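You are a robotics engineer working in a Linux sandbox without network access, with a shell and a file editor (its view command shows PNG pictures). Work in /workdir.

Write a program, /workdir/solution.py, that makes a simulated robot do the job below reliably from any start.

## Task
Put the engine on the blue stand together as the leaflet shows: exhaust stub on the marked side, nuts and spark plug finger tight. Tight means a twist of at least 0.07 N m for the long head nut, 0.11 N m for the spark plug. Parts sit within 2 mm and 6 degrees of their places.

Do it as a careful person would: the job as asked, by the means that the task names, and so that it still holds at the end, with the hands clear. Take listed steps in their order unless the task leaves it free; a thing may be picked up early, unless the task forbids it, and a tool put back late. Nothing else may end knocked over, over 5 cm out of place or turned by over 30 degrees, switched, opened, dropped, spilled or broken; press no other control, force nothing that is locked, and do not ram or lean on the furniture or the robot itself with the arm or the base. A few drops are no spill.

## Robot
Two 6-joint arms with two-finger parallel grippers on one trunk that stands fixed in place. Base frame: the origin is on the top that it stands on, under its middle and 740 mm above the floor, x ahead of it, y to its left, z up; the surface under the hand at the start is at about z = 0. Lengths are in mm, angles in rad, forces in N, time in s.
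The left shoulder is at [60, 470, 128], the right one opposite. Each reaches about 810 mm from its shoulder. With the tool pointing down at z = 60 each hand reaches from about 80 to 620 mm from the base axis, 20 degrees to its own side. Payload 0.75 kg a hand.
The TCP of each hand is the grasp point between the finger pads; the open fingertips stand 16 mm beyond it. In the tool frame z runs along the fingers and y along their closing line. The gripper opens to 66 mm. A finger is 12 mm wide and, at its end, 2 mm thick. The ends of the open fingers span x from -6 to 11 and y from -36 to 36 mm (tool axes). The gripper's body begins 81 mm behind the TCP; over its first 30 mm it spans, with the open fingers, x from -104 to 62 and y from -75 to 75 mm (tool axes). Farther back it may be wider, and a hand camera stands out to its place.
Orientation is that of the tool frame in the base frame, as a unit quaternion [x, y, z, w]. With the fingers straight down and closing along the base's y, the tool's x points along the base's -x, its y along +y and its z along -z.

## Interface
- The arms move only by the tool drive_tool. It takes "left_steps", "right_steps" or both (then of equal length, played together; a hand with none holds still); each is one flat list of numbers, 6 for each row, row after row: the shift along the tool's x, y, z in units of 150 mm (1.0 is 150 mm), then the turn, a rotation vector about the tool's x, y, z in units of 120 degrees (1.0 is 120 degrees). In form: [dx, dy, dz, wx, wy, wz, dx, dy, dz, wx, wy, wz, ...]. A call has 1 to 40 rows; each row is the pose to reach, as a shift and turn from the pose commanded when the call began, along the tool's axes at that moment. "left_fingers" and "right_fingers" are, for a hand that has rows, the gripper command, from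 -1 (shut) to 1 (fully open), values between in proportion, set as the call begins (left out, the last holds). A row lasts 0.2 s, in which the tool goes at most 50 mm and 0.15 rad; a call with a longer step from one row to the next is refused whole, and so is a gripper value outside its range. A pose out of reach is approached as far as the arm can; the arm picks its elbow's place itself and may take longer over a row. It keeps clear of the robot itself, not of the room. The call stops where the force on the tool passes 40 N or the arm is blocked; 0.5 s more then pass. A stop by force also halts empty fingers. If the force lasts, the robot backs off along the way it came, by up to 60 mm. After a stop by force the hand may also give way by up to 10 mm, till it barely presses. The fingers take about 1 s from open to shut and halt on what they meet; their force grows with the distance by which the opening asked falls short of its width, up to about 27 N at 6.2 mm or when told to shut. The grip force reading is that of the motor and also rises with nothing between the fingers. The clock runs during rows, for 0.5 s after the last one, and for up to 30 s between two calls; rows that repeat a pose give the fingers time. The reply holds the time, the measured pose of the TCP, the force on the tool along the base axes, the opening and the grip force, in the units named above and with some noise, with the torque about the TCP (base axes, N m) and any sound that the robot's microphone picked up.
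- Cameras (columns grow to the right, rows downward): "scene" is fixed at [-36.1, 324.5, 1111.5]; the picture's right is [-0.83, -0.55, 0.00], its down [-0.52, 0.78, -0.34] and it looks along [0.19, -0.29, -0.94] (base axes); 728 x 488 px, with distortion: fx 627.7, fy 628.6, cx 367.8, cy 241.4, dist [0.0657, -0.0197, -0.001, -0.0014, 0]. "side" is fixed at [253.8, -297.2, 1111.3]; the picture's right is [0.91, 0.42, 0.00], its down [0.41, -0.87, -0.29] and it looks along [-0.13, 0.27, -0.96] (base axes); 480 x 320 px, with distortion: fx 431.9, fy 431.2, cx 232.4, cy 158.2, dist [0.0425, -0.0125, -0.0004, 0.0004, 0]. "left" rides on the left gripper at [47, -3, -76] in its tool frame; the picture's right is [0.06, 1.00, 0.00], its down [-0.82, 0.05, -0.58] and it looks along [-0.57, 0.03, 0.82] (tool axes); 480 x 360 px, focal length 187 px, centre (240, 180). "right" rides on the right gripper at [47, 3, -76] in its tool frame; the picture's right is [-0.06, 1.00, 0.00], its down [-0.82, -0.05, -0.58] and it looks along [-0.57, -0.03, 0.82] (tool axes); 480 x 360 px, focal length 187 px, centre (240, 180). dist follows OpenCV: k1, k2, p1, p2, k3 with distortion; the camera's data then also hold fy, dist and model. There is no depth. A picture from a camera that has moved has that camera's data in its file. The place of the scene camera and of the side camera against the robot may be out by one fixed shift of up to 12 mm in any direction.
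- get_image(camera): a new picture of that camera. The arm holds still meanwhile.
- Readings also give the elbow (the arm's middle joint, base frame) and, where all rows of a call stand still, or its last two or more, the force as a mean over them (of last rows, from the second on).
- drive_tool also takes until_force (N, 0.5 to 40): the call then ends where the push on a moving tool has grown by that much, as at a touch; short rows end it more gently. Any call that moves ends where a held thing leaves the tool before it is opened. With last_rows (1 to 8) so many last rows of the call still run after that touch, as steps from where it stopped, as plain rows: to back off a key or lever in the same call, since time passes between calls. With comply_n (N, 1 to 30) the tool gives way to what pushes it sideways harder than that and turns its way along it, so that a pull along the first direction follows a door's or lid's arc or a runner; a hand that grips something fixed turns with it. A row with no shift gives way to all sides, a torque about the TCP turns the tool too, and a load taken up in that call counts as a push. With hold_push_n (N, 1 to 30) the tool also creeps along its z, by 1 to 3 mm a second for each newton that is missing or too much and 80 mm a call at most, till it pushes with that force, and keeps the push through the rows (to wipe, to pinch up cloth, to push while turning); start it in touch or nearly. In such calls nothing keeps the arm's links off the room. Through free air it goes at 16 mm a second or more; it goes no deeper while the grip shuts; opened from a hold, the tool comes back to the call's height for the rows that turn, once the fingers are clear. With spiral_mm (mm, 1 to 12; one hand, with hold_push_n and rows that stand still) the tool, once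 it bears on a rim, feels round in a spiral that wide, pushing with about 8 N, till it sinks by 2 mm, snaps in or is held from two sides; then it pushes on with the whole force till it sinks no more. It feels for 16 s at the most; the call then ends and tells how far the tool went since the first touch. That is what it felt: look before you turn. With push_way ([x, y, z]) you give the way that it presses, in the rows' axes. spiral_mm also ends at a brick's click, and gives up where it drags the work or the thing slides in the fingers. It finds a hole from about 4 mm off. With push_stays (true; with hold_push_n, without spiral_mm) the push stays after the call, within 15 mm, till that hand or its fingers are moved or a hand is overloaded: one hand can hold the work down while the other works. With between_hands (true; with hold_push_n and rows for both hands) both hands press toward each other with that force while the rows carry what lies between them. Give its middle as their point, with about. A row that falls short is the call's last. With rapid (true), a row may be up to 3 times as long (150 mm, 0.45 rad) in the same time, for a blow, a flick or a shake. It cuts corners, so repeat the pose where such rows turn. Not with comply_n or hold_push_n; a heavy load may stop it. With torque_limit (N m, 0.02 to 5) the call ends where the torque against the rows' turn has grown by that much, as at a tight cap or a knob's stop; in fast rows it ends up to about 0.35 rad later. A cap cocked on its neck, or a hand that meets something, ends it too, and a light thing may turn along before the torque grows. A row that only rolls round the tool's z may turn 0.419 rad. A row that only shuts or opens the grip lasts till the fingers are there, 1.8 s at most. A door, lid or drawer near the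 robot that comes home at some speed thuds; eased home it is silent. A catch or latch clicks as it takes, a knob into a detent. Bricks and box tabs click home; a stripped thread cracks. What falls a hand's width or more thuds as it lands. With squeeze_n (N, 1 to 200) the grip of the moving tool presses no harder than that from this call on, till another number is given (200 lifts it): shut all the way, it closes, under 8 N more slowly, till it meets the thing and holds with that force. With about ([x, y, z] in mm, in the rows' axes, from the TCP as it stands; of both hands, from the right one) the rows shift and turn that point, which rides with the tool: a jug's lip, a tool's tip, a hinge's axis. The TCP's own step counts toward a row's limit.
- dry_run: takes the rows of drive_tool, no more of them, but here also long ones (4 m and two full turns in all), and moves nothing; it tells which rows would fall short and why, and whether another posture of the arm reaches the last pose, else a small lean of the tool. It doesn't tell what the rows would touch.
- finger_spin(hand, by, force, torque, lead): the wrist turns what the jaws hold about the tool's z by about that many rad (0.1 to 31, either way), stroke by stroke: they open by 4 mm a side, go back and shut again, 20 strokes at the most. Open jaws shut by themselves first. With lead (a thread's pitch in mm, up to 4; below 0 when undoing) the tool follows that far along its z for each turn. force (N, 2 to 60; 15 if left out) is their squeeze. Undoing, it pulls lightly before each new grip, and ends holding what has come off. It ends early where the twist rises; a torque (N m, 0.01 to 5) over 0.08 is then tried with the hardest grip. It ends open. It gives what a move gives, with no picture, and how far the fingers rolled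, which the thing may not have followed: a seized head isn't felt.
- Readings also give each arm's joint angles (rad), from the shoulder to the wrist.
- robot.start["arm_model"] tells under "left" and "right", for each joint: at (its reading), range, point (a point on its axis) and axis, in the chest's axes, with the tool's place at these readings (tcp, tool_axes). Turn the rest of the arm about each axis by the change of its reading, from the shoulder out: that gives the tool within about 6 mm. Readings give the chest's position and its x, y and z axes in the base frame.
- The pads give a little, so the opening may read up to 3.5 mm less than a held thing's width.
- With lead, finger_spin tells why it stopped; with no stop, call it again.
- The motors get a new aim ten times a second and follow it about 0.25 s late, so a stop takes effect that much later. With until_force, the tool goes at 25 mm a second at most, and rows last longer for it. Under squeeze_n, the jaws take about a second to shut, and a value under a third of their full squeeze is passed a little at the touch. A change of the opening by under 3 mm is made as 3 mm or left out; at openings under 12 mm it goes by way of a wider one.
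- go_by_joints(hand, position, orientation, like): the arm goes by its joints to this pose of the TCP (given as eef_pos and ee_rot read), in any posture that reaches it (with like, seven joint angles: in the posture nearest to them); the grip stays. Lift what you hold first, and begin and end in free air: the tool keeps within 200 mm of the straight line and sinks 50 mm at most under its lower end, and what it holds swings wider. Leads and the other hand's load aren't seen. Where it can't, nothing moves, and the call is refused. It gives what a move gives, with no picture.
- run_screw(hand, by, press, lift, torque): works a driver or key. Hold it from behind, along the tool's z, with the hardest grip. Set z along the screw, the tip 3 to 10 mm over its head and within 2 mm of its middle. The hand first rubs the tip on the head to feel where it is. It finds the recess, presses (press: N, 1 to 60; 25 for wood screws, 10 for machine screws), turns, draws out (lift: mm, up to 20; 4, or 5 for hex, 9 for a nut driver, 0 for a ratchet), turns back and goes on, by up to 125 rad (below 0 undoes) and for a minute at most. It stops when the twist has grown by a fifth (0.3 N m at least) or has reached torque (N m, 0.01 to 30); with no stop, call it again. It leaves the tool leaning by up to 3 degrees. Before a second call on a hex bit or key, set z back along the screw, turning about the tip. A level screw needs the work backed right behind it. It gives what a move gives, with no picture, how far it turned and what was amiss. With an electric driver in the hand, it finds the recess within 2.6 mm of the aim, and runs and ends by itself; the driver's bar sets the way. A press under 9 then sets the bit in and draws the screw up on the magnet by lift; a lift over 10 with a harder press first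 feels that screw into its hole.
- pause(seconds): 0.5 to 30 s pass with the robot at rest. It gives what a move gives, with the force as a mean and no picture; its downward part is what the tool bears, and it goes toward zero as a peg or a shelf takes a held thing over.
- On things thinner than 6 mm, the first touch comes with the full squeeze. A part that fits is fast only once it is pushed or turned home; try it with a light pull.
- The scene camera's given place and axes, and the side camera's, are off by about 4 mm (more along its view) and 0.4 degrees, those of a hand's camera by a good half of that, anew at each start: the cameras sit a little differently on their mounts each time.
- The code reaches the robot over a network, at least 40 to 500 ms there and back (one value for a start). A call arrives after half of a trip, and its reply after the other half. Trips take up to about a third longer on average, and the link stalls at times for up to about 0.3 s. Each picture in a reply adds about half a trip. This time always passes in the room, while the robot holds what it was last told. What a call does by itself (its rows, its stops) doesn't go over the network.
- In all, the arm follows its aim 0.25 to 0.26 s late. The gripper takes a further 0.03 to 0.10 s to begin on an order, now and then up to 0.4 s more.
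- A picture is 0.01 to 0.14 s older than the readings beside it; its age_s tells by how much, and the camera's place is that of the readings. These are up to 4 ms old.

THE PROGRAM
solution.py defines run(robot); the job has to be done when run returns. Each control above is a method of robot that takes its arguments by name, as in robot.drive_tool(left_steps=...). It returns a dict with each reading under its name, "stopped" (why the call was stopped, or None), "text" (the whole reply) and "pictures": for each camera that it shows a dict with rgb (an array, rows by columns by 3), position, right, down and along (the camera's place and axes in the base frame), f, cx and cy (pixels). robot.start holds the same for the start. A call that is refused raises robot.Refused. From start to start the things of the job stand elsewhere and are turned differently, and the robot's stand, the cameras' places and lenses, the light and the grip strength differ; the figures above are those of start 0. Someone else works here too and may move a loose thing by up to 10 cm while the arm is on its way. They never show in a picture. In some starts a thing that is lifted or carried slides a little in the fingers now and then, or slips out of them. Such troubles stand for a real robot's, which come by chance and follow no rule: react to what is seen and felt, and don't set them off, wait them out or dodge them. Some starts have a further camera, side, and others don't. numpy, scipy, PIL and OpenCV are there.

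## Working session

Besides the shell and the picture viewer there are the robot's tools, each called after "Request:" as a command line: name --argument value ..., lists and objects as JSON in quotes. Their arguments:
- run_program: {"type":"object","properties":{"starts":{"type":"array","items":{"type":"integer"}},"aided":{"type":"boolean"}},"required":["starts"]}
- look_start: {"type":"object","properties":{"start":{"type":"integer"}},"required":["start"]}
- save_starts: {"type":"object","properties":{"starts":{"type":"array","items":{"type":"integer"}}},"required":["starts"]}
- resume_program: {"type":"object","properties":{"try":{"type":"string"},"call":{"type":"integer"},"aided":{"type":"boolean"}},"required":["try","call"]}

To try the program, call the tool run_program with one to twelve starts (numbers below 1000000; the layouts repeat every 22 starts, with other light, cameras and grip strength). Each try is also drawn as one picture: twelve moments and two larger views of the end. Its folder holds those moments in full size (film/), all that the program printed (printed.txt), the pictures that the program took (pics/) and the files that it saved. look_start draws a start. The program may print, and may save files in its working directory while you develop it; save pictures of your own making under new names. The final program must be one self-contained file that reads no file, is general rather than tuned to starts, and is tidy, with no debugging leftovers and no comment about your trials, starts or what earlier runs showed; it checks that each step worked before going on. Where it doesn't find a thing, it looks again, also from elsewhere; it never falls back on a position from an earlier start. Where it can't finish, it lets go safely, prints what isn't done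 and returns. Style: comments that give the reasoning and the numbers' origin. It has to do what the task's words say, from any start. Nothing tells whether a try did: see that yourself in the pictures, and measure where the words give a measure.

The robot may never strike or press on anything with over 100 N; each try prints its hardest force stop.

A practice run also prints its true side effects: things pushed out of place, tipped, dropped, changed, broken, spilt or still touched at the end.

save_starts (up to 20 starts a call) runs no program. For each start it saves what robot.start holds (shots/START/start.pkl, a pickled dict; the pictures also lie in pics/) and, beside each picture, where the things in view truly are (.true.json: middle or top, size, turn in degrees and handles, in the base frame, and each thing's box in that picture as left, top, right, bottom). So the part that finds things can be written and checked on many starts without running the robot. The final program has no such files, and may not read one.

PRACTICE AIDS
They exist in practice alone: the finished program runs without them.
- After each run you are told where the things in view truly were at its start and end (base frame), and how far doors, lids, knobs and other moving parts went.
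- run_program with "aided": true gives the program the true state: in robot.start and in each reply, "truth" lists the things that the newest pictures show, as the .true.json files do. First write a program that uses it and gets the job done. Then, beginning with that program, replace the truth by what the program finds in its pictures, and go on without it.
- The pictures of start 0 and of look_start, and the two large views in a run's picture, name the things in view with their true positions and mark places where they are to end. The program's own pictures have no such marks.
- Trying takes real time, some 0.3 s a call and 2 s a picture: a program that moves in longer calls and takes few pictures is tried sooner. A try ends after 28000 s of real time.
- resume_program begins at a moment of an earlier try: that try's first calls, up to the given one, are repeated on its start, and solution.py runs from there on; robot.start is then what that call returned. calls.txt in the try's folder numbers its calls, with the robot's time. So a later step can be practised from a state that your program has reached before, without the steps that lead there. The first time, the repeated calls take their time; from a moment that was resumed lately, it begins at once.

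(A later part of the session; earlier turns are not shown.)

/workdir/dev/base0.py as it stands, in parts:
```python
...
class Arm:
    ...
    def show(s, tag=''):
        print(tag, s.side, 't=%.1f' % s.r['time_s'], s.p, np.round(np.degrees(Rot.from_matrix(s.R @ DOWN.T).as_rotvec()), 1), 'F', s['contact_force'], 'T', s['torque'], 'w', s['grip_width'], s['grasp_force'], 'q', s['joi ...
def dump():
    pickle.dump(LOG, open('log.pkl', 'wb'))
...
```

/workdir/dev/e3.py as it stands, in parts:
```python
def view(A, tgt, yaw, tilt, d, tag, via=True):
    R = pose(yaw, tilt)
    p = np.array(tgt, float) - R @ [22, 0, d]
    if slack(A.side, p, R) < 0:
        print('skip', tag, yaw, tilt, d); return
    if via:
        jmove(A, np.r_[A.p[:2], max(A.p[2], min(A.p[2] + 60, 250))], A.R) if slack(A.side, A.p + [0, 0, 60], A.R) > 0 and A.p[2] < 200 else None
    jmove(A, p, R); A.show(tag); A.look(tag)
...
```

```bash
cd /workdir; mkdir -p src; cat > src/10_geom.py <<'EOF'
import math
import numpy as np
import cv2
from scipy.spatial.transform import Rotation

# ------------------------------------------------------------------ poses
# A pose is a 4 x 4 matrix; lengths are in mm, angles in degrees unless a
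# name or a comment says rad.


def pose(p=(0, 0, 0), R=None):
    T = np.eye(4)
    T[:3, 3] = p
    if R is not None:
        T[:3, :3] = R
    return T


def shift(x=0., y=0., z=0.):
    return pose((x, y, z))


def turn(axis, degrees):
    c, s = math.cos(math.radians(degrees)), math.sin(math.radians(degrees))
    i, j = {'x': (1, 2), 'y': (2, 0), 'z': (0, 1)}[axis]
    T = np.eye(4)
    T[i, i], T[i, j], T[j, i], T[j, j] = c, -s, s, c
    return T


def inv(T):
    return pose(-T[:3, :3].T @ T[:3, 3], T[:3, :3].T)


def apply(T, points):
    return np.asarray(points, float) @ T[:3, :3].T + T[:3, 3]


def twist(v):
    """The pose of a shift v[:3] and a rotation vector v[3:] (rad)."""
    return pose(v[:3], cv2.Rodrigues(np.array(v[3:], float))[0])


def untwist(T):
    return np.r_[T[:3, 3], Rotation.from_matrix(T[:3, :3]).as_rotvec()]


def gap(A, B):
    """Distance and angle between two poses."""
    v = untwist(inv(A) @ B)
    return np.linalg.norm(v[:3]), math.degrees(np.linalg.norm(v[3:]))


def heading(T):
    return math.degrees(math.atan2(T[1, 0] - T[0, 1], T[0, 0] + T[1, 1]))


def lean(T):
    return math.degrees(math.acos(min(1., T[2, 2])))


def upright(x, y, z=0., yaw=0.):
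    return shift(x, y, z) @ turn('z', yaw)


def wrap(angle, period=360.):
    return (angle + period / 2) % period - period / 2


def spread(mm, degrees):
    """Standard deviations of a twist, from one or three numbers each."""
    return np.r_[np.broadcast_to(mm, 3), np.radians(np.broadcast_to(degrees, 3))].astype(float)
EOF
cat > src/20_shape.py <<'EOF'


# ------------------------------------------------------------------ shapes

class Shape:
    """A thing as its visible edges and as a few convex solids.

    An edge point has a place, a direction and a sign: +1 where the picture is
    brighter to the left of the direction (seen from above), -1 where darker,
    0 where that depends on the light. The side of an upright rod is given by
    the rod's axis and a signed radius, since it moves with the viewpoint.
    """

    def __init__(self, pitch=2.5):
        self.pitch = pitch
        self.edges = np.zeros((0, 9))
        self.solids = []

    def _add(self, P, D, radius=0., sign=0, weight=1.):
        D = np.broadcast_to(D, P.shape)
        rest = np.tile([radius, sign, weight], (len(P), 1))
        self.edges = np.vstack([self.edges, np.c_[P, D / np.linalg.norm(D, axis=1)[:, None], rest]])

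    def _steps(self, length, least=2):
        n = max(least, int(round(length / self.pitch)))
        return (np.arange(n) + .5) / n

    def line(self, a, b, **kind):
        a, b = np.array(a, float), np.array(b, float)
        self._add(a + np.outer(self._steps(np.linalg.norm(b - a)), b - a), b - a, **kind)

    def circle(self, x, y, z, r, start=0, end=360, **kind):
        span = math.radians(end - start)
        a = math.radians(start) + span * self._steps(span * r, int(span * 2.6))
        self._add(np.c_[x + r * np.cos(a), y + r * np.sin(a), z + 0 * a],
                  np.c_[-np.sin(a), np.cos(a), 0 * a], **kind)

    def outline(self, hx, hy, r, z, x=0., y=0., **kind):
        """A level rectangle of half sizes hx, hy with corners of radius r."""
        for k, (sx, sy) in enumerate(((1, 1), (-1, 1), (-1, -1), (1, -1))):
            if r > 0:
                self.circle(x + sx * (hx - r), y + sy * (hy - r), z, r, 90 * k, 90 * k + 90, **kind)
        for s in (1, -1):
            self.line((x + s * hx, y - s * (hy - r), z), (x + s * hx, y + s * (hy - r), z), **kind)
            self.line((x + s * (hx - r), y + s * hy, z), (x - s * (hx - r), y + s * hy, z), **kind)

    def rod(self, x, y, r, z0, z1, solid=True, **kind):
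        for s in (1, -1):
            self.line((x, y, z0), (x, y, z1), radius=s * r, **kind)
        if solid:
            self.block(r, r, r, z0, z1, x, y)

    def block(self, hx, hy, r, z0, z1, x=0., y=0., place=None):
        """A solid with the plan of outline(), as planes n.p + d <= 0."""
        a = np.arange(0, 360, 22.5 if r else 90) * math.pi / 180
        nx, ny = np.cos(a), np.sin(a)
        reach = abs(nx) * (hx - r) + abs(ny) * (hy - r) + r * .985 + nx * x + ny * y
        planes = np.vstack([np.c_[nx, ny, 0 * a, -reach], [0, 0, 1, -z1], [0, 0, -1, z0]])
        self.solids.append(planes if place is None else planes @ inv(place))

    def join(self, other, T, edges=True):
        if edges:
            e = other.edges.copy()
            e[:, :3], e[:, 3:6] = apply(T, e[:, :3]), e[:, 3:6] @ T[:3, :3].T
            self.edges = np.vstack([self.edges, e])
        self.solids += other.placed(T)
        return self

    def placed(self, T):
        back = inv(T)
        return [planes @ back for planes in self.solids]


def hidden(points, solids, margin=.3):
    """Which points (camera frame) lie behind one of the solids, each shrunk by margin."""
    out = np.zeros(len(points), bool)
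    for planes in solids:
        rate, at_eye = points @ planes[:, :3].T, planes[:, 3] + margin
        cross = -at_eye / np.where(abs(rate) < 1e-9, 1e-9, rate)
        enter = np.where(rate <= -1e-9, cross, 0).max(1)
        leave = np.where(rate > -1e-9, cross, 1).min(1)
        out |= enter < np.minimum(leave, 1)
    return out
EOF
cat > src/30_view.py <<'EOF'


# ------------------------------------------------------------------ pictures

class View:
    """One picture, and the fitting of shapes to its edges."""

    def __init__(self, picture):
        self.rgb = picture['rgb']
        self.focal = np.array([picture['f'], picture.get('fy', picture['f'])], float)
        self.centre = np.array([picture['cx'], picture['cy']], float) - .5
        self.dist = np.array(picture.get('dist', np.zeros(5)), float)
        axes = np.array([picture[k] for k in ('right', 'down', 'along')], float).T
        self.place = pose(picture['position'], Rotation.from_matrix(axes).as_matrix())
        # Dividing by the picture's mean level makes the edge thresholds hold in any light.
        self.image = cv2.GaussianBlur(self.rgb.astype(np.float32), (0, 0), .6)
        self.image *= 100 / max(30., float(np.mean(self.image)))
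        self.size = np.array(self.rgb.shape[1::-1])
        self._slopes = None

    def project(self, points):
        xy = points[:, :2] / np.maximum(points[:, 2:], 1.)
        if self.dist.any():
            k1, k2, p1, p2, k3 = self.dist
            x, y = xy.T
            r2 = np.minimum(x * x + y * y, 1.5)
            k = 1 + r2 * (k1 + r2 * (k2 + r2 * k3))
            xy = np.c_[x * k + 2 * p1 * x * y + p2 * (r2 + 2 * x * x),
                       y * k + p1 * (r2 + 2 * y * y) + 2 * p2 * x * y]
        return xy * self.focal + self.centre

    def sample(self, uv):
        uv = uv.astype(np.float32)
        return cv2.remap(self.image, uv[..., 0], uv[..., 1], cv2.INTER_LINEAR, borderMode=cv2.BORDER_REPLICATE)

    def sight(self, shape, T, covers=(), border=3):
        """The edge points of a shape at T (camera frame) that should show."""
        e = shape.edges
        P = e[:, :3].copy()
        rods = e[:, 6] != 0
        to_eye = inv(T)[:2, 3] - P[rods, :2]
        far = np.linalg.norm(to_eye, axis=1, keepdims=True)
        r = e[rods, 6:7]
        cos = np.minimum(abs(r) / far, 1.)
        P[rods, :2] += (abs(r) * cos * to_eye + r * np.sqrt(1 - cos ** 2) * to_eye[:, ::-1] * [-1, 1]) / far
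        X = apply(T, P)
        uv = self.project(X)
        along = self.project(X + .05 * e[:, 3:6] @ T[:3, :3].T) - uv
        # An edge that runs toward the camera has no direction in the picture.
        length = np.linalg.norm(along, axis=1)
        true_length = length * X[:, 2] / (.05 * self.focal[0])
        keep = (X[:, 2] > 15) & (uv > border).all(1) & (uv < self.size - 1 - border).all(1) & (true_length > .15)
        keep[keep] = ~hidden(X[keep], shape.placed(T)) & ~hidden(X[keep], covers, -.7)
        normal = np.c_[along[keep, 1], -along[keep, 0]] / length[keep, None]
        return P[keep], uv[keep], normal, e[keep, 7], e[keep, 8] * np.minimum(1., true_length[keep])

    def _strength(self, uv, normal, sign, offsets):
        """How sharply the colour changes across each edge, at offsets along its normal."""
        line = uv[:, None] + normal[:, None] * np.r_[offsets[0] - .5, offsets, offsets[-1] + .5][None, :, None]
        side = (normal[:, ::-1] * [-1, 1])[:, None]
        profile = (self.sample(line - side) + self.sample(line) + self.sample(line + side)) / 3
        step = profile[:, 2:] - profile[:, :-2]
        grey = step.mean(2)
        colour = np.linalg.norm(step - grey[..., None], axis=2)
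        grey = np.where(grey * sign[:, None] < 0, 0, grey)
        return np.sqrt(grey ** 2 + 2 * colour ** 2)

    def match(self, uv, normal, sign, reach):
        """Offset of the likeliest edge from each point, and how much it is worth (0 to 1)."""
        offsets = np.arange(-math.ceil(2 * reach) - 1, math.ceil(2 * reach) + 2) / 2
        g = self._strength(uv, normal, sign, offsets)
        mid = g[:, 1:-1]
        peak = (mid >= g[:, :-2]) & (mid > g[:, 2:])
        merit = peak * mid / (mid + 12) * np.exp(-(offsets[1:-1] / reach) ** 2)
        k, i = merit.argmax(1) + 1, np.arange(len(g))
        a, b, c = g[i, k - 1], g[i, k], g[i, k + 1]
        offset = offsets[k] + .25 * np.clip((a - c) / np.minimum(a - 2 * b + c, -1e-6), -1, 1)
        return offset, peak[i, k - 1] * b ** 2 / (b ** 2 + 25)

    def refine(self, shape, T, prior, root, covers=(), reaches=(3, 3, 2, 2, 1.5, 1.5)):
        """Fit T to the edges, held near prior.

        root @ untwist(inv(prior) @ T) is the departure in standard deviations.
        Gives the pose, the share of edge points that were found, and the
        information matrix of a twist in the shape's frame.
        """
        share, info = 0., root.T @ root
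        for reach in reaches:
            P, uv, normal, sign, weight = self.sight(shape, T, covers)
            if len(P) < 8:
                return T, 0., info
            offset, worth = self.match(uv, normal, sign, reach)
            J = np.stack([((self.project(apply(T @ twist(d), P)) - uv) * normal).sum(1) / 1e-4
                          for d in np.eye(6) * 1e-4], 1)
            away, step = root @ untwist(inv(prior) @ T), np.zeros(6)
            for _ in range(4):
                miss = offset - J @ step
                # 1 px for each point: neighbours err alike, so they don't average down fully.
                w = weight * worth / (1 + (miss / (.3 * reach)) ** 2) ** 2
                info = J.T @ (w[:, None] * J) + root.T @ root
                step = np.linalg.solve(info, J.T @ (w * offset) - root.T @ away)
            T = T @ twist(step)
            share = float((weight * worth * np.exp(-(miss / .8) ** 2)).sum() / weight.sum())
        return T, share, info

    def slopes(self):
        """For 16 directions, a map (0 to 1) of edges that get brighter that way."""
        if self._slopes is None:
            gx, gy = (cv2.Sobel(self.image, cv2.CV_32F, *d, scale=.125) for d in ((1, 0), (0, 1)))
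            mx, my = gx.mean(2), gy.mean(2)
            cx, cy = gx - mx[..., None], gy - my[..., None]
            total = mx ** 2 + my ** 2 + 2 * (cx ** 2 + cy ** 2).sum(2) + 1e-6
            maps = []
            for a in np.arange(16) * math.pi / 8:
                c, s = math.cos(a), math.sin(a)
                part = np.maximum(mx * c + my * s, 0) ** 2 + 2 * ((cx * c + cy * s) ** 2).sum(2)
                maps.append((part / total) ** 3 * part / (part + 40))
            maps += [np.maximum(maps[k], maps[k + 8]) for k in range(8)]
            # Taking off the local mean keeps busy places from matching everything.
            self._slopes = [cv2.GaussianBlur(m, (0, 0), .8) - .7 * cv2.GaussianBlur(m, (0, 0), 5) for m in maps]
        return self._slopes

    def search(self, shape, T, reach, covers=(), most=350):
        """Slide the shape's outline up to reach px over the picture: best score and pose."""
        P, uv, normal, sign, weight = self.sight(shape, T, covers, border=-reach // 2)
        if len(P) < 8:
            return -1., T
        pick = np.linspace(0, len(P) - 1, min(most, len(P))).astype(int)
        angle = np.round(np.arctan2(normal[:, 1], normal[:, 0]) * 8 / math.pi).astype(int)
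        layer = np.where(sign == 0, 16 + angle % 8, (angle + 8 * (sign < 0)) % 16)
        maps, n = self.slopes(), 2 * reach + 1
        total = np.zeros((n, n), np.float32)
        for i in pick:
            u, v = np.round(uv[i]).astype(int) - reach
            patch = maps[layer[i]][max(v, 0):max(v + n, 0), max(u, 0):max(u + n, 0)]
            total[max(-v, 0):max(-v, 0) + patch.shape[0], max(-u, 0):max(-u, 0) + patch.shape[1]] += weight[i] * patch
        v, u = np.unravel_index(total.argmax(), total.shape)
        # The slide is put down to a small turn of the camera, which is the arm's main error.
        middle = (uv.mean(0) - self.centre) / self.focal
        a, b = np.r_[middle, 1], np.r_[middle + np.array([u - reach, v - reach]) / self.focal, 1]
        w = np.cross(a, b) / (np.linalg.norm(a) * np.linalg.norm(b))
        return float(total[v, u] / weight[pick].sum()), twist(np.r_[0, 0, 0, w]) @ T
EOF
cat > dev/dbg.py <<'EOF'
import pickle,glob,os,sys
def load(*names):
    g={}
    for f in sorted(glob.glob('/workdir/src/*.py')):
        if not names or any(os.path.basename(f).startswith(n) for n in names): exec(compile(open(f).read(),f,'exec'),g)
    return g
import numpy as np,cv2
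def overlay(view,items,sc=4,box=None,pad=12,size=None,label=''):
    pts=[view.sight(s,T,c)[1] for s,T,c in items]
    al=np.vstack(pts) if len(pts) and sum(map(len,pts)) else np.array([[150,0],[330,200]])
    if box is None:
        lo,hi=al.min(0)-pad,al.max(0)+pad; c=(lo+hi)/2; h=(hi-lo).max()/2
        box=(c[0]-h,c[1]-h,c[0]+h,c[1]+h)
    if size: sc=size/(box[2]-box[0])
    M=np.array([[sc,0,-box[0]*sc],[0,sc,-box[1]*sc]],float)
    im=cv2.warpAffine(np.ascontiguousarray(view.rgb[:,:,::-1]),M,(int(round((box[2]-box[0])*sc)),int(round((box[3]-box[1])*sc))),flags=cv2.INTER_CUBIC)
    for k,p in enumerate(pts):
        for u in p@M[:,:2].T+M[:,2]: cv2.circle(im,(int(u[0]*16),int(u[1]*16)),14,[(0,0,255),(0,255,0),(255,255,0),(255,0,255)][k%4],-1,cv2.LINE_AA,4)
    cv2.putText(im,str(label),(4,16),0,.5,(0,255,255),1,cv2.LINE_AA)
    return im
def montage(ims,cols,out='/workdir/v/a.png'):
    ims=list(ims)
    while len(ims)%cols: ims.append(np.zeros_like(ims[0]))
    cv2.imwrite(out,np.vstack([np.hstack(ims[i:i+cols]) for i in range(0,len(ims),cols)]))
EOF
cat > dev/measure.py <<'EOF'
import sys; sys.path.insert(0,'/workdir/dev')
from dbg import *
globals().update(load('1','2','3'))
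from scipy.optimize import least_squares
LG=pickle.load(open('/workdir/runs/007_start22/log.pkl','rb'))
def V(i): return View(LG[i][3]['pictures'][LG[i][1]])
def fingers(side,w=66):
    s=Shape()
    camT=None
    for sg in(1,-1): s.block(12,12,0,-60,17,2,sg*(w/2+11))
    return s
def toolT(i):
    r,sd=LG[i][2],LG[i][1]
    return pose(r[sd+'_eef_pos'],Rotation.from_quat(r[sd+'_ee_rot']).as_matrix())
def covers(i,v): return fingers(0).placed(inv(v.place)@toolT(i))
def locate(v,shape,W,cov,reach=30):
    T0=inv(v.place)@W; c=[]
    mid=shape.edges[:,:3].mean(0)
    for yaw in(-5,-2.5,0,2.5,5):
        for d in(-8,-4,0,4,8):
            X=apply(T0,mid); T=pose(d*X/np.linalg.norm(X))@T0@turn('z',yaw)
            c.append(v.search(shape,T,reach,cov))
    c.sort(key=lambda x:-x[0]); root=np.diag(1/spread(15,5))
    r=[v.refine(shape,T,T0,root,cov,(5,4,3,3,2,2,1.5,1.5)) for _,T in c[:4]]
    return max(r,key=lambda x:x[1])
def measure(build,par,free,W,ids,init=None,show=True,size=480,cols=4):
    vs=[V(i) for i in ids]; cv=[covers(i,v) for i,v in zip(ids,vs)]
    Ts=[init[i] if init and i in init else locate(v,build(**par),W,c)[0] for i,v,c in zip(ids,vs,cv)]
    par=dict(par)
    for reach in(3,2.5,2,2,1.5,1.5,1.2,1.2):
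        sh=build(**par); n=len(free); H=np.zeros((n+6*len(vs),)*2); g=np.zeros(len(H)); shares=[]
        dsh=[build(**{**par,k:par[k]+1e-3}) for k in free]
        for j,(v,T,c) in enumerate(zip(vs,Ts,cv)):
            sh.edges[:,8]=np.where(sh.edges[:,8]>0,sh.edges[:,8],0)
            P,uv,nr,sg,w=v.sight(sh,T,c)
            off,worth=v.match(uv,nr,sg,reach)
            J=np.zeros((len(P),len(H)))
            for k,d in enumerate(np.eye(6)*1e-4): J[:,n+6*j+k]=((v.project(apply(T@twist(d),P))-uv)*nr).sum(1)/1e-4
            for k,d in enumerate(dsh):
                if len(d.edges)!=len(sh.edges): continue
                d2=Shape(); d2.edges=d.edges; d2.solids=[]
                P2=v.sight(d2,T,(),border=-1e4)[0]
                from scipy.spatial import cKDTree
                dd,ii=cKDTree(P2).query(P)
                J[:,k]=np.where(dd<.02,((v.project(apply(T,P2[ii]))-uv)*nr).sum(1)/1e-3,0)
            ww=w*worth/(1+(off/(.4*reach))**2)**2
            H+=J.T@(ww[:,None]*J); g+=J.T@(ww*off); shares.append((w*worth*np.exp(-(off/.8)**2)).sum()/w.sum())
        H+=np.diag(np.r_[np.ones(n)*.3,np.tile([.01,.01,.01,30,30,30],len(vs))])
        x=np.linalg.solve(H,g); sd=np.sqrt(np.diag(np.linalg.inv(H)))
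        for k,f in enumerate(free): par[f]+=x[k]
        Ts=[T@twist(x[n+6*j:n+6*j+6]) for j,T in enumerate(Ts)]
    print({f:'%.2f~%.2f'%(par[f],sd[k]) for k,f in enumerate(free)},np.round(shares,2))
    for i,v,T in zip(ids,vs,Ts):
        true=W@inv(T)@inv(v.place)@toolT(i)
        print(i,LG[i][1],'tcp err',np.round(true[:3,3]-toolT(i)[:3,3],1),np.round(np.degrees(untwist(true@inv(toolT(i)))[3:]),1))
    ims=[overlay(v,[(build(**par),T,c)],size=size,label=i) for i,v,T,c in zip(ids,vs,Ts,cv)]
    return par,dict(zip(ids,Ts)),ims
EOF
cat > dev/m1.py <<'EOF'
from measure import *
S4=[(1,1),(-1,1),(-1,-1),(1,-1)]
def gasket(h,r,bore,hole,s):
    m=Shape(1.5); m.outline(h,h,r,0); m.circle(0,0,0,bore)
    for a,b in S4: m.circle(a*s,b*s,0,hole)
    return m
p,T,i1=measure(gasket,dict(h=32,r=8,bore=24,hole=5.7,s=24),['r','bore','hole','s'],upright(99,252,22,-100),[32,33])
p,T,i2=measure(gasket,dict(h=32,r=8,bore=20.5,hole=4.3,s=24),['r','bore','hole','s'],upright(80,149,22,-100),[34,35])
def engine(s,L,r,hx,hy,cr,ph,pr,bore,cb,g1,g2,g3,g4,tip):
    m=Shape(2); m.outline(hx,hy,cr,0); m.block(hx,hy,cr,-30,0); m.circle(0,0,0,bore,sign=-1)
    for a,b in S4:
        m.rod(a*s,b*s,r,2,L-2); m.circle(a*s,b*s,L,tip)
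        if a!=b: m.circle(a*s,b*s,0,cb,sign=-1)
    m.rod(0,0,pr,ph-38,ph); m.circle(0,0,ph,pr)
    return m
p,T,i3=measure(engine,dict(s=24,L=102,r=3.4,hx=33,hy=33,cr=7,ph=52,pr=19,bore=22,cb=5.3,g1=0,g2=0,g3=0,g4=0,tip=2.6),['L','r','hx','hy','cr','ph','pr','bore','cb','tip'],upright(197,24,119,0),[2,3,4,5,6,7,16,17,18,19,20,21])
pickle.dump(T,open('/workdir/dev/engT.pkl','wb'))
montage(i1+i2+[i3[k] for k in(0,1,2,4,6,8,9,11)],4)
EOF
cd dev; time python3 m1.py
```

```text
{'r': '7.47~0.34', 'bore': '24.22~0.06', 'hole': '5.44~0.06', 's': '24.16~0.07'} [0.95 0.94]
32 left tcp err [ 2.1 -4.1 -3.6] [-1.8 -0.  -2. ]
33 left tcp err [-5.3 -4.7  1.9] [-2.7 -0.6 -1.2]
{'r': '7.50~0.42', 'bore': '20.61~0.08', 'hole': '4.20~0.08', 's': '24.12~0.09'} [0.95 0.91]
34 left tcp err [ 0.6 -4.6 -2.9] [-2.4 -0.1 -2. ]
35 left tcp err [-5.5 -5.   3.4] [-2.9 -0.7 -1. ]
{'L': '102.67~0.19', 'r': '3.22~0.02', 'hx': '34.71~0.14', 'hy': '33.99~0.08', 'cr': '6.02~0.42', 'ph': '51.54~0.17', 'pr': '19.70~0.06', 'bore': '23.49~0.06', 'cb': '6.55~0.07', 'tip': '2.31~0.06'} [0.72 0.71 0.68 0.72 0.75 0.64 0.65 0.67 0.68 0.7  0.5  0.62]
2 right tcp err [ 5.4 -3.3  0.4] [-3.  -1.3 -2.1]
3 right tcp err [ 2.  -3.2 -4. ] [-3.  -0.2 -0.7]
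4 right tcp err [-7.8  1.2 -4.3] [-2.2  0.7  1.2]
5 right tcp err [-1.7 -3.5 -6.4] [-3.2  0.9  1. ]
6 right tcp err [ 3.3 -3.5 -3.9] [-4.2 -0.2 -0.1]
7 right tcp err [ 4.6 -2.8  2.5] [-2.6 -1.4 -2.5]
16 left tcp err [-4.6 -3.6  0.6] [-1.  -0.3 -2.9]
17 left tcp err [-4.5 -4.6  3.3] [-0.9 -1.5 -2.3]
18 left tcp err [-2.9 -4.4  6.5] [-0.7 -2.4 -0.8]
19 left tcp err [-5.9 -3.5  4.5] [-2.1 -1.7 -1.6]
20 left tcp err [-2.6 -1.8  0.9] [-1.4 -0.4 -2.9]
21 left tcp err [-0.5  2.6 -2.9] [-1.2 -0.3 -2.9]
real	0m6.686s
user	0m7.418s
sys	0m0.383s
```

View /workdir/v/a.png

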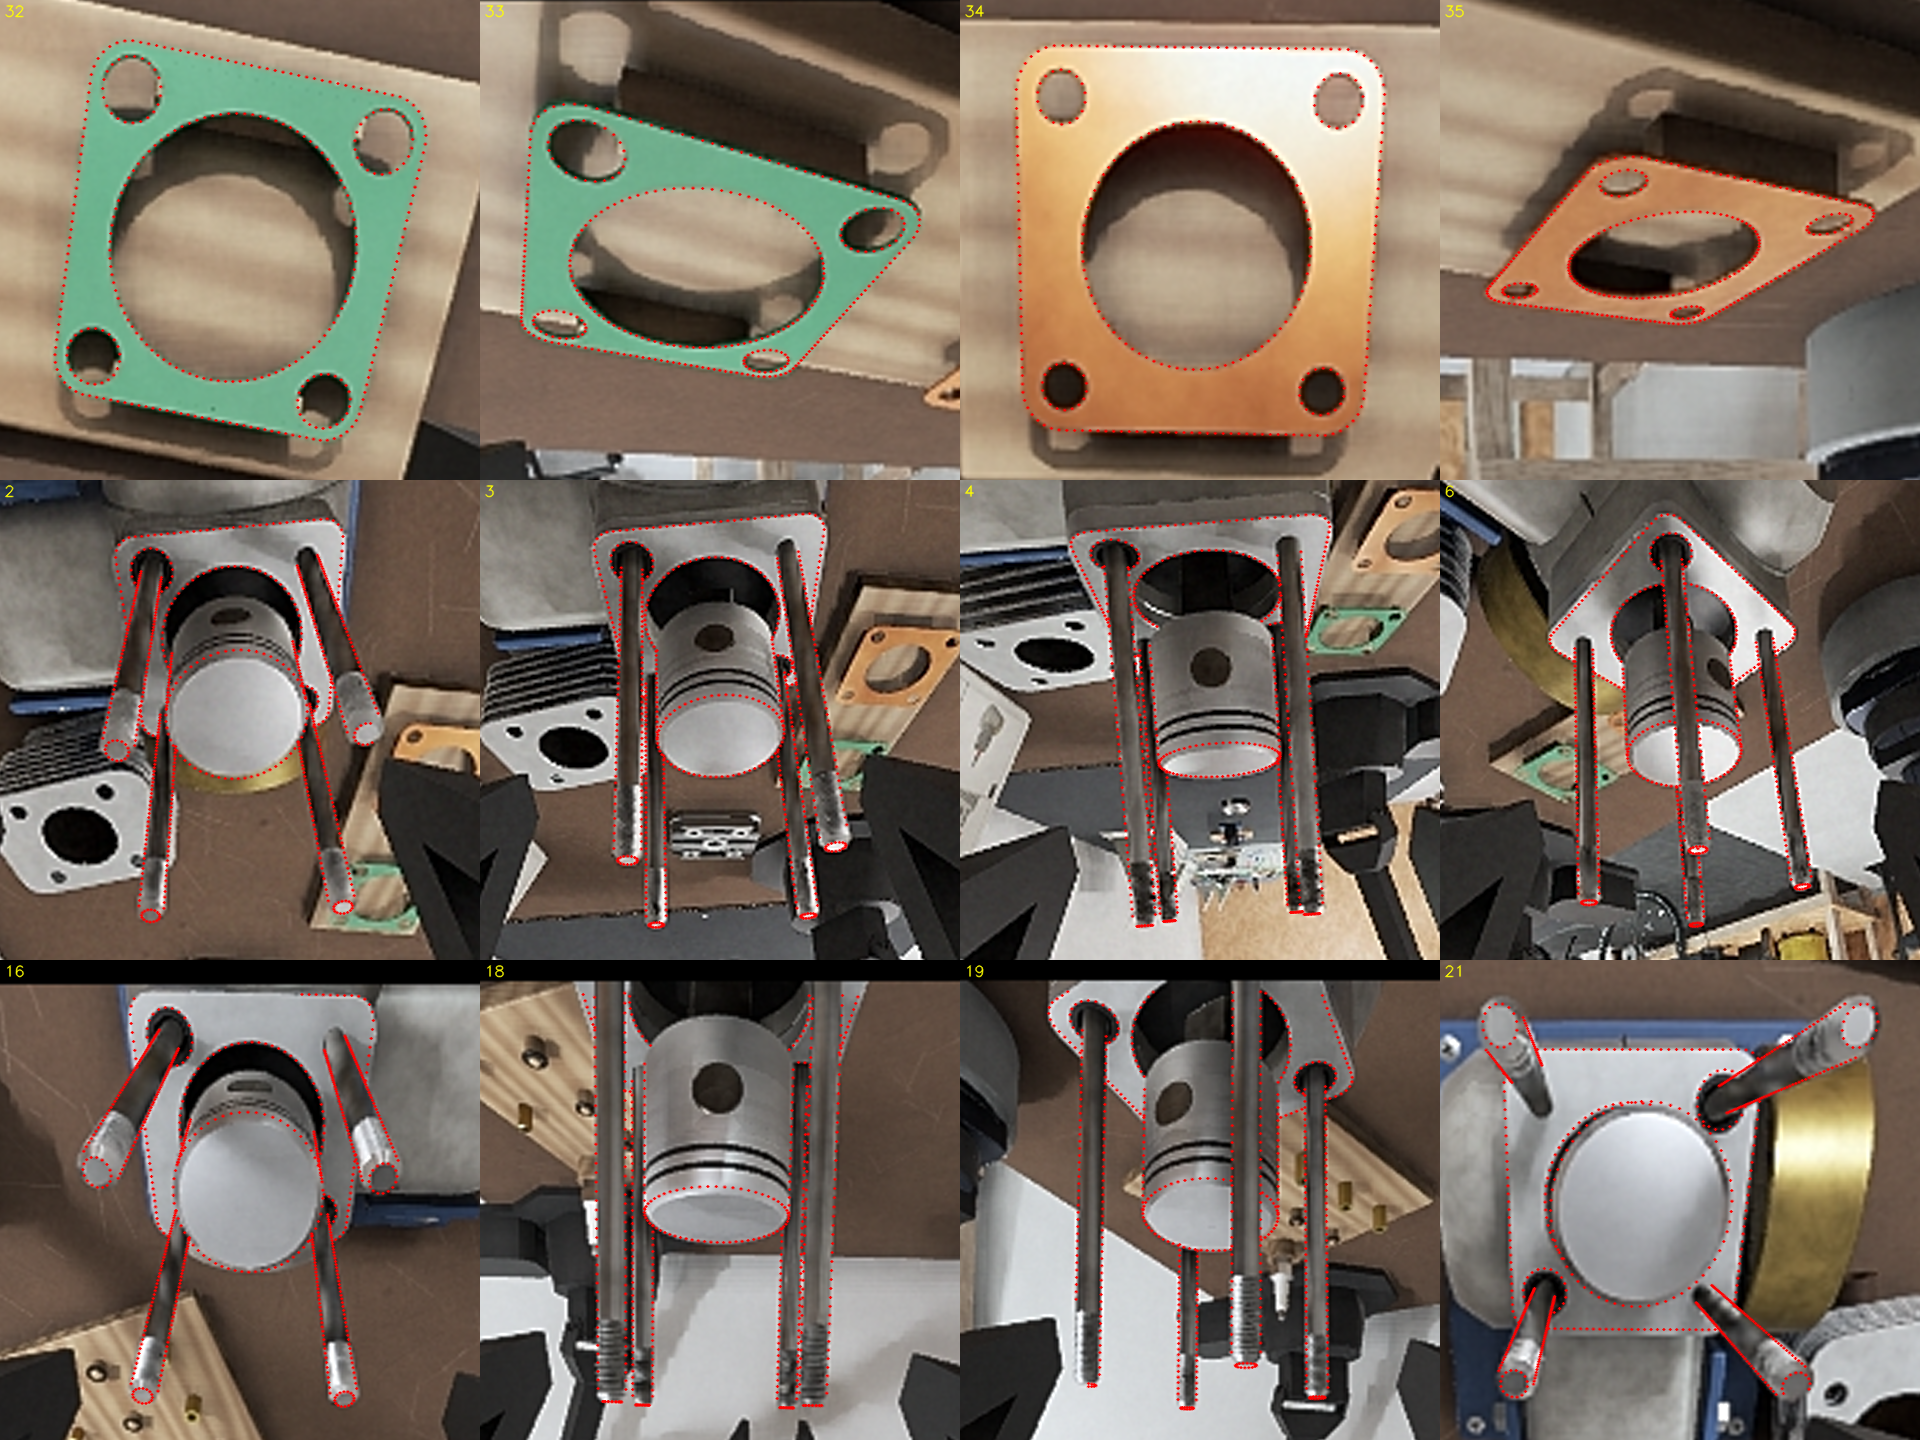

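```bash
cd /workdir/dev; cat > m2.py <<'EOF'
from measure import *
S4=[(1,1),(-1,1),(-1,-1),(1,-1)]
def engine(s,L,r,rt,hx,hy,cr,ph,pr,pt,pb,bore,cb,g1,g2,g3,g4,tip,th,px,py,ox):
    m=Shape(2); m.outline(hx,hy,cr,0,ox); m.block(hx,hy,cr,-30,0); m.circle(0,0,0,bore,sign=-1)
    for a,b in S4:
        m.rod(a*s,b*s,r,2,th); m.rod(a*s,b*s,rt,th,L-2); m.circle(a*s,b*s,L,tip); m.circle(a*s,b*s,th,rt)
        if a!=b: m.circle(a*s,b*s,0,cb,sign=-1)
    m.rod(px,py,pr,pb,ph-2); m.circle(px,py,ph,pt); m.circle(px,py,pb,pr)
    for g in(g1,g2,g3,g4): m.circle(px,py,g,pr)
    return m
par=dict(s=24,L=102.7,r=3.2,rt=3.4,hx=34.5,hy=34,cr=6,ph=52.5,pr=19.7,pt=18,pb=13,bore=23.5,cb=6.5,g1=45,g2=43,g3=40.5,g4=38.5,tip=2.3,th=85,px=0,py=0,ox=0)
p,T,i3=measure(engine,par,[k for k in par if k!='s'],upright(197,24,119,0),[2,3,4,5,6,7,16,17,18,19,20,21],init=pickle.load(open('engT.pkl','rb')))
def cyl(hx,hy,cr,bore,hole,t,pitch,s,oy):
    m=Shape(2); m.circle(0,0,0,bore,sign=-1)
    for a,b in S4: m.circle(a*s,b*s,0,hole)
    for k in range(7):
        m.outline(hx,hy,cr,-k*pitch,0,oy); m.outline(hx,hy,cr,-k*pitch-t,0,oy); m.block(hx,hy,cr,-k*pitch-t,-k*pitch,0,oy)
    m.block(24,24,24,-70,0)
    return m
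def cyltop(hx,hy,cr,bore,hole,s,oy,t,pitch):
    m=Shape(2); m.circle(0,0,0,bore,sign=-1); m.outline(hx,hy,cr,0,0,oy)
    for a,b in S4: m.circle(a*s,b*s,0,hole,sign=-1)
    return m
par=dict(hx=35,hy=45,cr=12,bore=20,hole=4.4,t=2.5,pitch=8,s=24,oy=0)
p,T,i4=measure(cyltop,par,['hx','hy','cr','bore','hole','oy'],upright(280,133,78,-79)@shift(0,5),[23,25,26])
def head(s,hole,boss,pin,pout,z2,fs,ft,fl,flo,fz):
    m=Shape(1.5); m.circle(0,0,z2,pin,sign=-1); m.circle(0,0,z2,pout,sign=1)
    for a,b in S4: m.circle(a*s,b*s,0,hole,sign=-1); m.circle(a*s,b*s,0,boss,sign=1); m.block(boss,boss,boss,-14,0,a*s,b*s)
    m.block(pout,pout,pout,-14,z2)
    for k in range(-4,5):
        l=flo if abs(k)==4 else fl
        m.outline(ft,l,0,fz,k*fs,sign=1)
    return m
par=dict(s=24,hole=4,boss=8.5,pin=7,pout=12.5,z2=0,fs=7.6,ft=1,fl=44,flo=36,fz=-1)
p,T,i5=measure(head,par,[k for k in par if k!='s'],upright(206,376,22,-98),[27,28,29,30,31])
montage([i3[k] for k in(1,8,11)]+i4+i5[:2]+i5[3:],4)
EOF
python3 m2.py | grep -v "tcp err"
```

```text
{'L': '102.83~0.16', 'r': '3.18~0.02', 'rt': '3.45~0.04', 'hx': '36.04~0.06', 'hy': '34.07~0.07', 'cr': '8.40~0.30', 'ph': '52.67~0.13', 'pr': '19.98~0.04', 'pt': '18.05~0.05', 'pb': '14.84~0.14', 'bore': '23.56~0.06', 'cb': '6.57~0.06', 'g1': '46.12~0.15', 'g2': '43.78~0.15', 'g3': '42.08~0.15', 'g4': '40.22~0.24', 'tip': '2.12~0.04', 'th': '84.24~0.17', 'px': '-0.03~0.04', 'py': '-0.01~0.05', 'ox': '0.04~0.06'} [0.81 0.8  0.75 0.78 0.79 0.78 0.76 0.76 0.73 0.76 0.74 0.81]
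{'hx': '35.06~0.15', 'hy': '46.01~0.21', 'cr': '14.63~0.34', 'bore': '19.97~0.11', 'hole': '4.33~0.08', 'oy': '-0.03~0.14'} [0.92 0.87 0.88]
{'hole': '4.11~0.14', 'boss': '8.55~0.10', 'pin': '6.43~0.10', 'pout': '11.84~0.09', 'z2': '0.17~0.11', 'fs': '7.73~0.03', 'ft': '0.99~0.02', 'fl': '44.23~0.26', 'flo': '36.56~0.73', 'fz': '-0.49~0.11'} [0.4  0.42 0.72 0.72 0.71]
```

View /workdir/v/a.png

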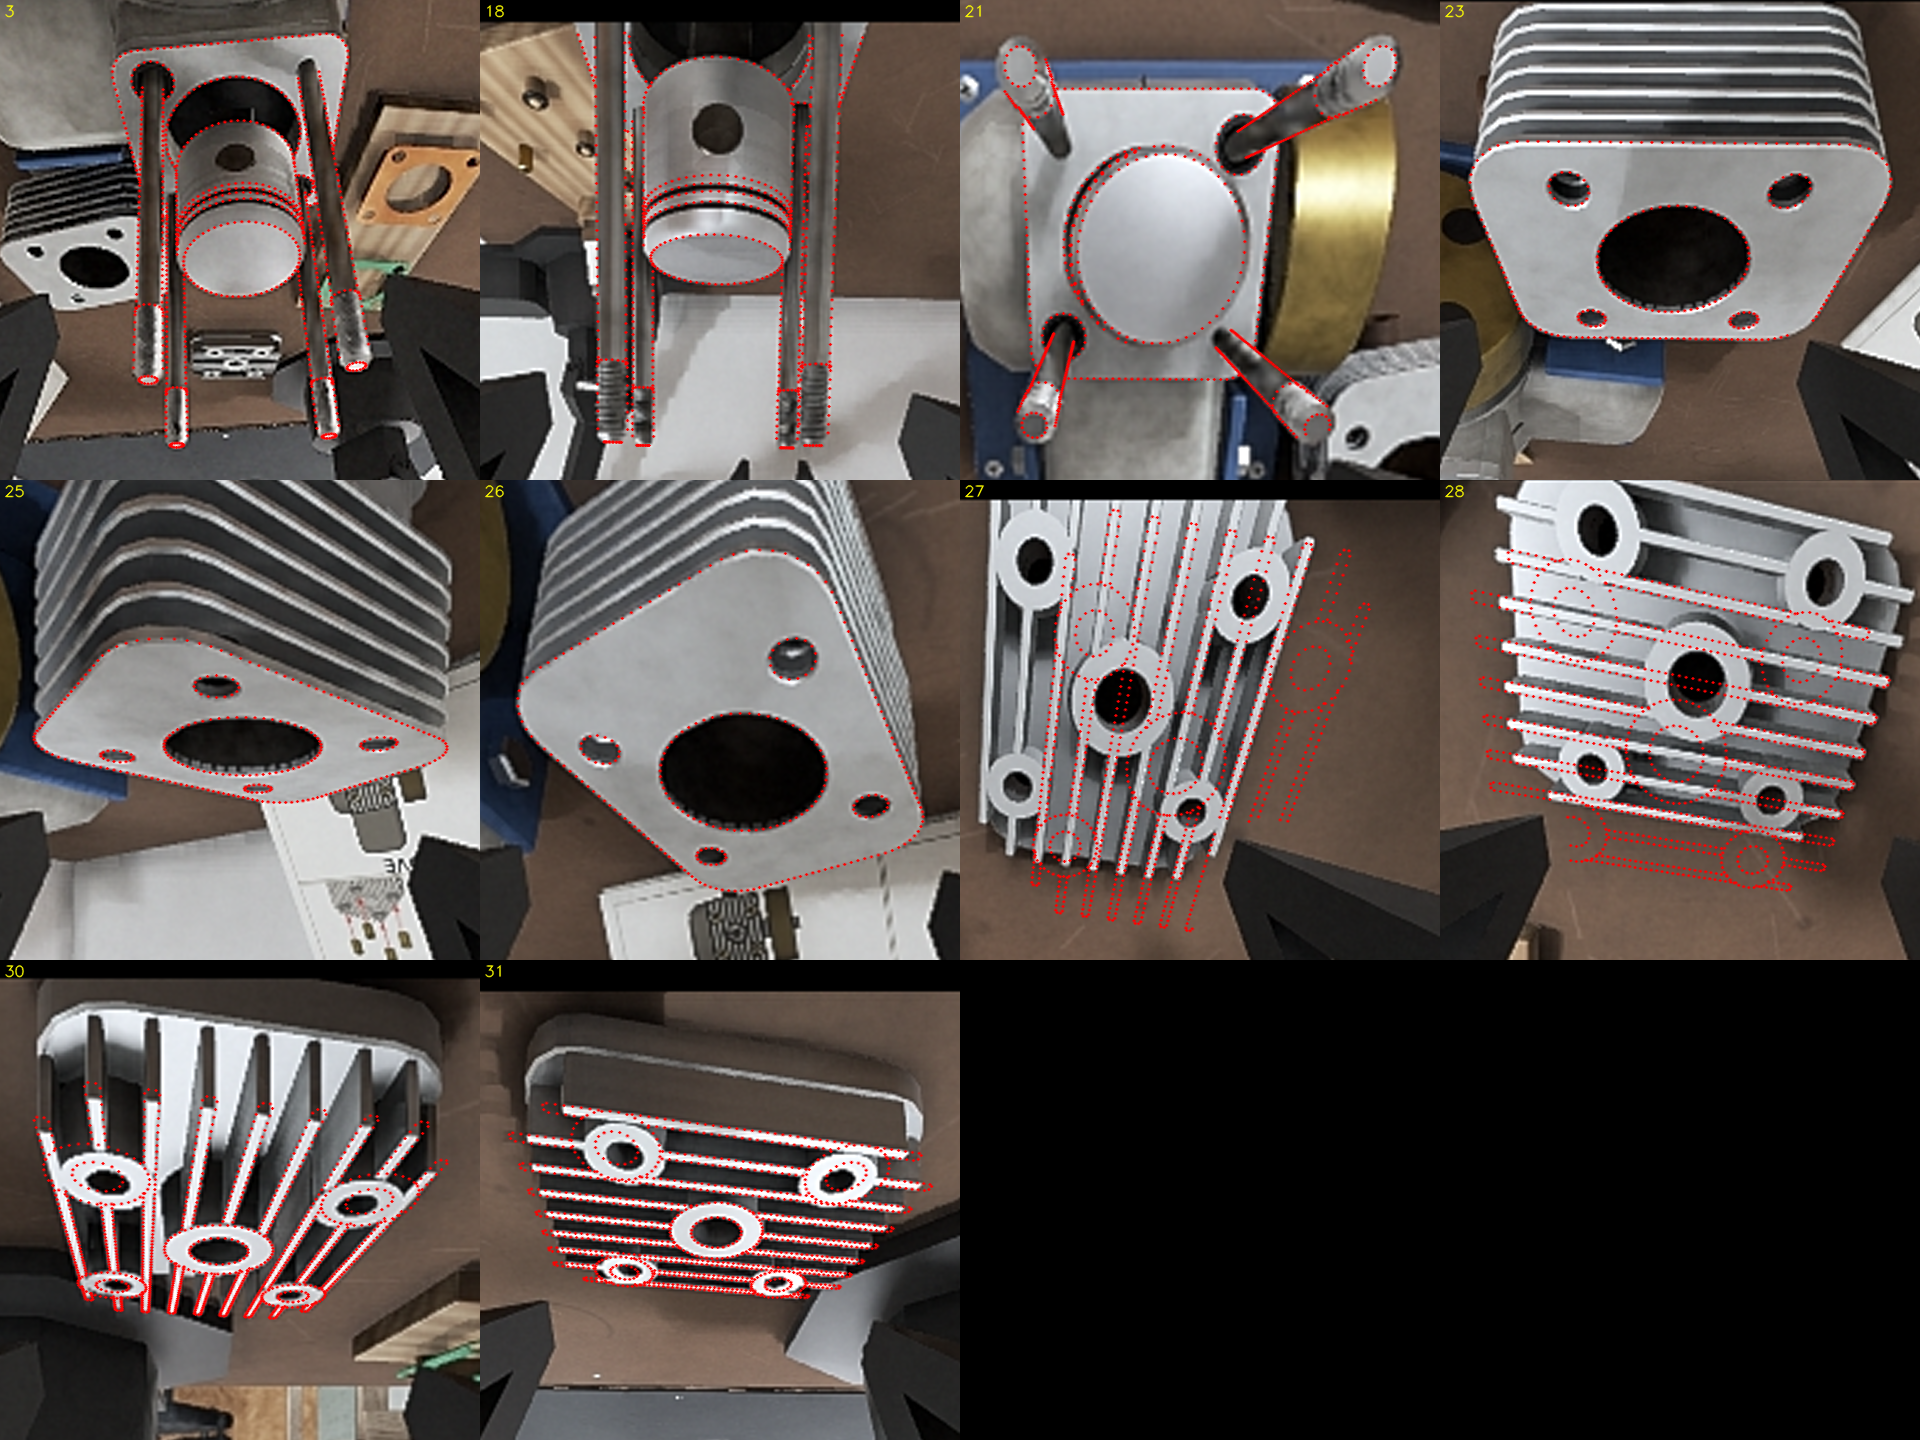

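```bash
cd /workdir/dev; cat > m3.py <<'EOF'
from measure import *
S4=[(1,1),(-1,1),(-1,-1),(1,-1)]
def head0(s,hole,boss,pin,pout,z2):
    m=Shape(1.5); m.circle(0,0,z2,pin,sign=-1); m.circle(0,0,z2,pout,sign=1)
    for a,b in S4: m.circle(a*s,b*s,0,hole,sign=-1); m.circle(a*s,b*s,0,boss,sign=1); m.block(boss,boss,boss,-14,0,a*s,b*s)
    m.block(pout,pout,pout,-14,z2)
    return m
par=dict(s=24,hole=4,boss=8.5,pin=6.5,pout=12,z2=0)
p,T,i5=measure(head0,par,[k for k in par if k!='s'],upright(206,376,22,-98),[27,28,29,30,31])
def head(s,hole,boss,pin,pout,z2,fs,ft,fl,flo,fz,pz,hx,hy,cr):
    m=head0(s,hole,boss,pin,pout,z2)
    for k in range(-4,5):
        l=flo if abs(k)==4 else fl
        m.outline(ft,l,0,fz,k*fs,sign=1); m.block(ft,l,0,pz,fz,k*fs)
    m.outline(hx,hy,cr,pz); m.block(hx,hy,cr,-22,pz); m.outline(hx,hy,cr,-22)
    return m
par=dict(p,fs=7.5,ft=1,fl=42,flo=34,fz=-1,pz=-14,hx=35,hy=46,cr=14)
p,T,i5=measure(head,par,[k for k in par if k!='s'],upright(206,376,22,-98),[27,28,29,30,31],init=T)
def hexa(m,x,y,af,z0,z1,a0=0):
    r=af/math.sqrt(3); c=[(x+r*math.cos(math.radians(a0+30+60*k)),y+r*math.sin(math.radians(a0+30+60*k))) for k in range(7)]
    for k in range(6):
        m.line((*c[k],z1),(*c[k+1],z1)); m.line((*c[k],z0),(*c[k],z1)); m.line((*c[k],z0),(*c[k+1],z0))
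    a=np.radians(a0+60*np.arange(6)); m.solids.append(np.vstack([np.c_[np.cos(a),np.sin(a),0*a,-af/2-np.cos(a)*x-np.sin(a)*y],[0,0,1,-z1],[0,0,-1,z0]]))
def board(af,nz,ni,dr,dz,di,wr,wi,wz,pr,sr,sz,paf,h0,h1,ir,iz,tr,tz):
    m=Shape(1.2); m.outline(102,80,0,12)
    for x in(-75,-25,25,75):
        hexa(m,x,45,af,12,nz); m.circle(x,45,nz,ni,sign=-1)
        m.circle(x,-5,wz,wr); m.circle(x,-5,wz,wi); m.block(wr,wr,wr,wz-1.6,wz,x,-5); m.rod(x,-5,pr,12,21)
    for x in(-75,-25):
        m.rod(x,-55,dr,12,dz); m.circle(x,-55,dz,dr); m.circle(x,-55,dz,di,sign=-1); m.circle(x,-55,12,dr)
    m.rod(60,-55,sr,12,sz); m.circle(60,-55,sz,sr); m.circle(60,-55,12,sr)
    hexa(m,60,-55,paf,h0,h1,30); m.rod(60,-55,ir,h1+8,iz); m.rod(60,-55,tr,iz+1,tz); m.circle(60,-55,tz,tr)
    return m
par=dict(af=11,nz=31,ni=3.3,dr=5,dz=27,di=3.7,wr=7,wi=3.7,wz=23,pr=5,sr=14,sz=28,paf=21,h0=37,h1=49,ir=5.5,iz=78,tr=2.2,tz=88)
p,T,i6=measure(board,par,list(par),upright(121,-221,0,-70),[8,9,10,11,12,13,14,15])
vs=[(12,(175,5,275,155)),(13,(175,5,275,155)),(14,(220,20,320,120))]
montage(i5[:1]+i5[3:]+[overlay(V(i),[(board(**p),T[i],[])],box=(b[0],b[1],b[0]+b[3]-b[1],b[3]),size=480) for i,b in vs]+[i6[2],i6[3]],4)
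EOF
python3 m3.py
```

```text
{'hole': '3.91~0.04', 'boss': '8.55~0.03', 'pin': '6.94~0.07', 'pout': '12.60~0.05', 'z2': '-0.02~0.08'} [0.83 0.83 0.85 0.83 0.85]
27 left tcp err [ 4.  -3.5 -3.8] [-1.  -0.5 -2.9]
28 left tcp err [-0.9 -8.1 -3.4] [-0.8 -0.1 -3. ]
29 left tcp err [-5.  -5.3 -0.6] [-2.  -1.4 -2.2]
30 left tcp err [-6.6 -3.1  0.3] [-2.7 -0.4 -1.9]
31 left tcp err [-3.1  3.1 -0.9] [-0.6  2.2 -2.2]
{'hole': '3.92~0.04', 'boss': '8.54~0.03', 'pin': '6.95~0.07', 'pout': '12.60~0.05', 'z2': '-0.11~0.09', 'fs': '7.77~0.02', 'ft': '0.98~0.03', 'fl': '41.73~0.15', 'flo': '34.26~0.30', 'fz': '-0.87~0.09', 'pz': '-13.73~0.10', 'hx': '35.02~0.08', 'hy': '45.99~0.09', 'cr': '14.26~0.27'} [0.43 0.41 0.47 0.47 0.56]
27 left tcp err [ 4.3 -3.1 -3.7] [-1.5 -0.2 -3. ]
28 left tcp err [-0.7 -8.1 -3.4] [-0.9  0.1 -3. ]
29 left tcp err [-5.2 -5.3 -0.6] [-2.  -1.5 -2.2]
30 left tcp err [-6.5 -2.8  0.4] [-2.9 -0.5 -1.6]
31 left tcp err [-3.   3.9 -0.4] [-1.8  2.3 -2.3]
{'af': '11.08~0.05', 'nz': '32.17~0.11', 'ni': '3.41~0.06', 'dr': '4.60~0.05', 'dz': '27.00~1.83', 'di': '3.37~0.12', 'wr': '7.10~0.04', 'wi': '3.69~0.08', 'wz': '23.26~0.09', 'pr': '5.53~0.06', 'sr': '13.83~0.06', 'sz': '28.52~0.12', 'paf': '20.66~0.20', 'h0': '36.48~0.21', 'h1': '48.82~0.17', 'ir': '5.60~0.08', 'iz': '78.00~1.83', 'tr': '2.53~0.18', 'tz': '88.84~0.25'} [0.82 0.85 0.73 0.5  0.69 0.69 0.72 0.73]
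8 right tcp err [ 7.2 -6.2  4.1] [-4.1 -0.5 -0.2]
9 right tcp err [10.2 -8.4  2. ] [-3.  -1.5 -0.7]
10 right tcp err [ 8.8 -7.8  4.4] [-4.  -0.6  1.4]
11 right tcp err [-2.6 -7.  -4.7] [-3.6  0.   1.6]
12 right tcp err [ 7.4 -8.8  2.8] [-4.1  1.1  1.7]
13 right tcp err [ 7.5 -8.2  4.5] [-3.8  1.4  2.7]
14 right tcp err [ 6.2 -8.6  3.3] [-4.   0.5  1.9]
15 right tcp err [ 9.1 -7.9  3.6] [-2.7 -2.1 -0.3]
```

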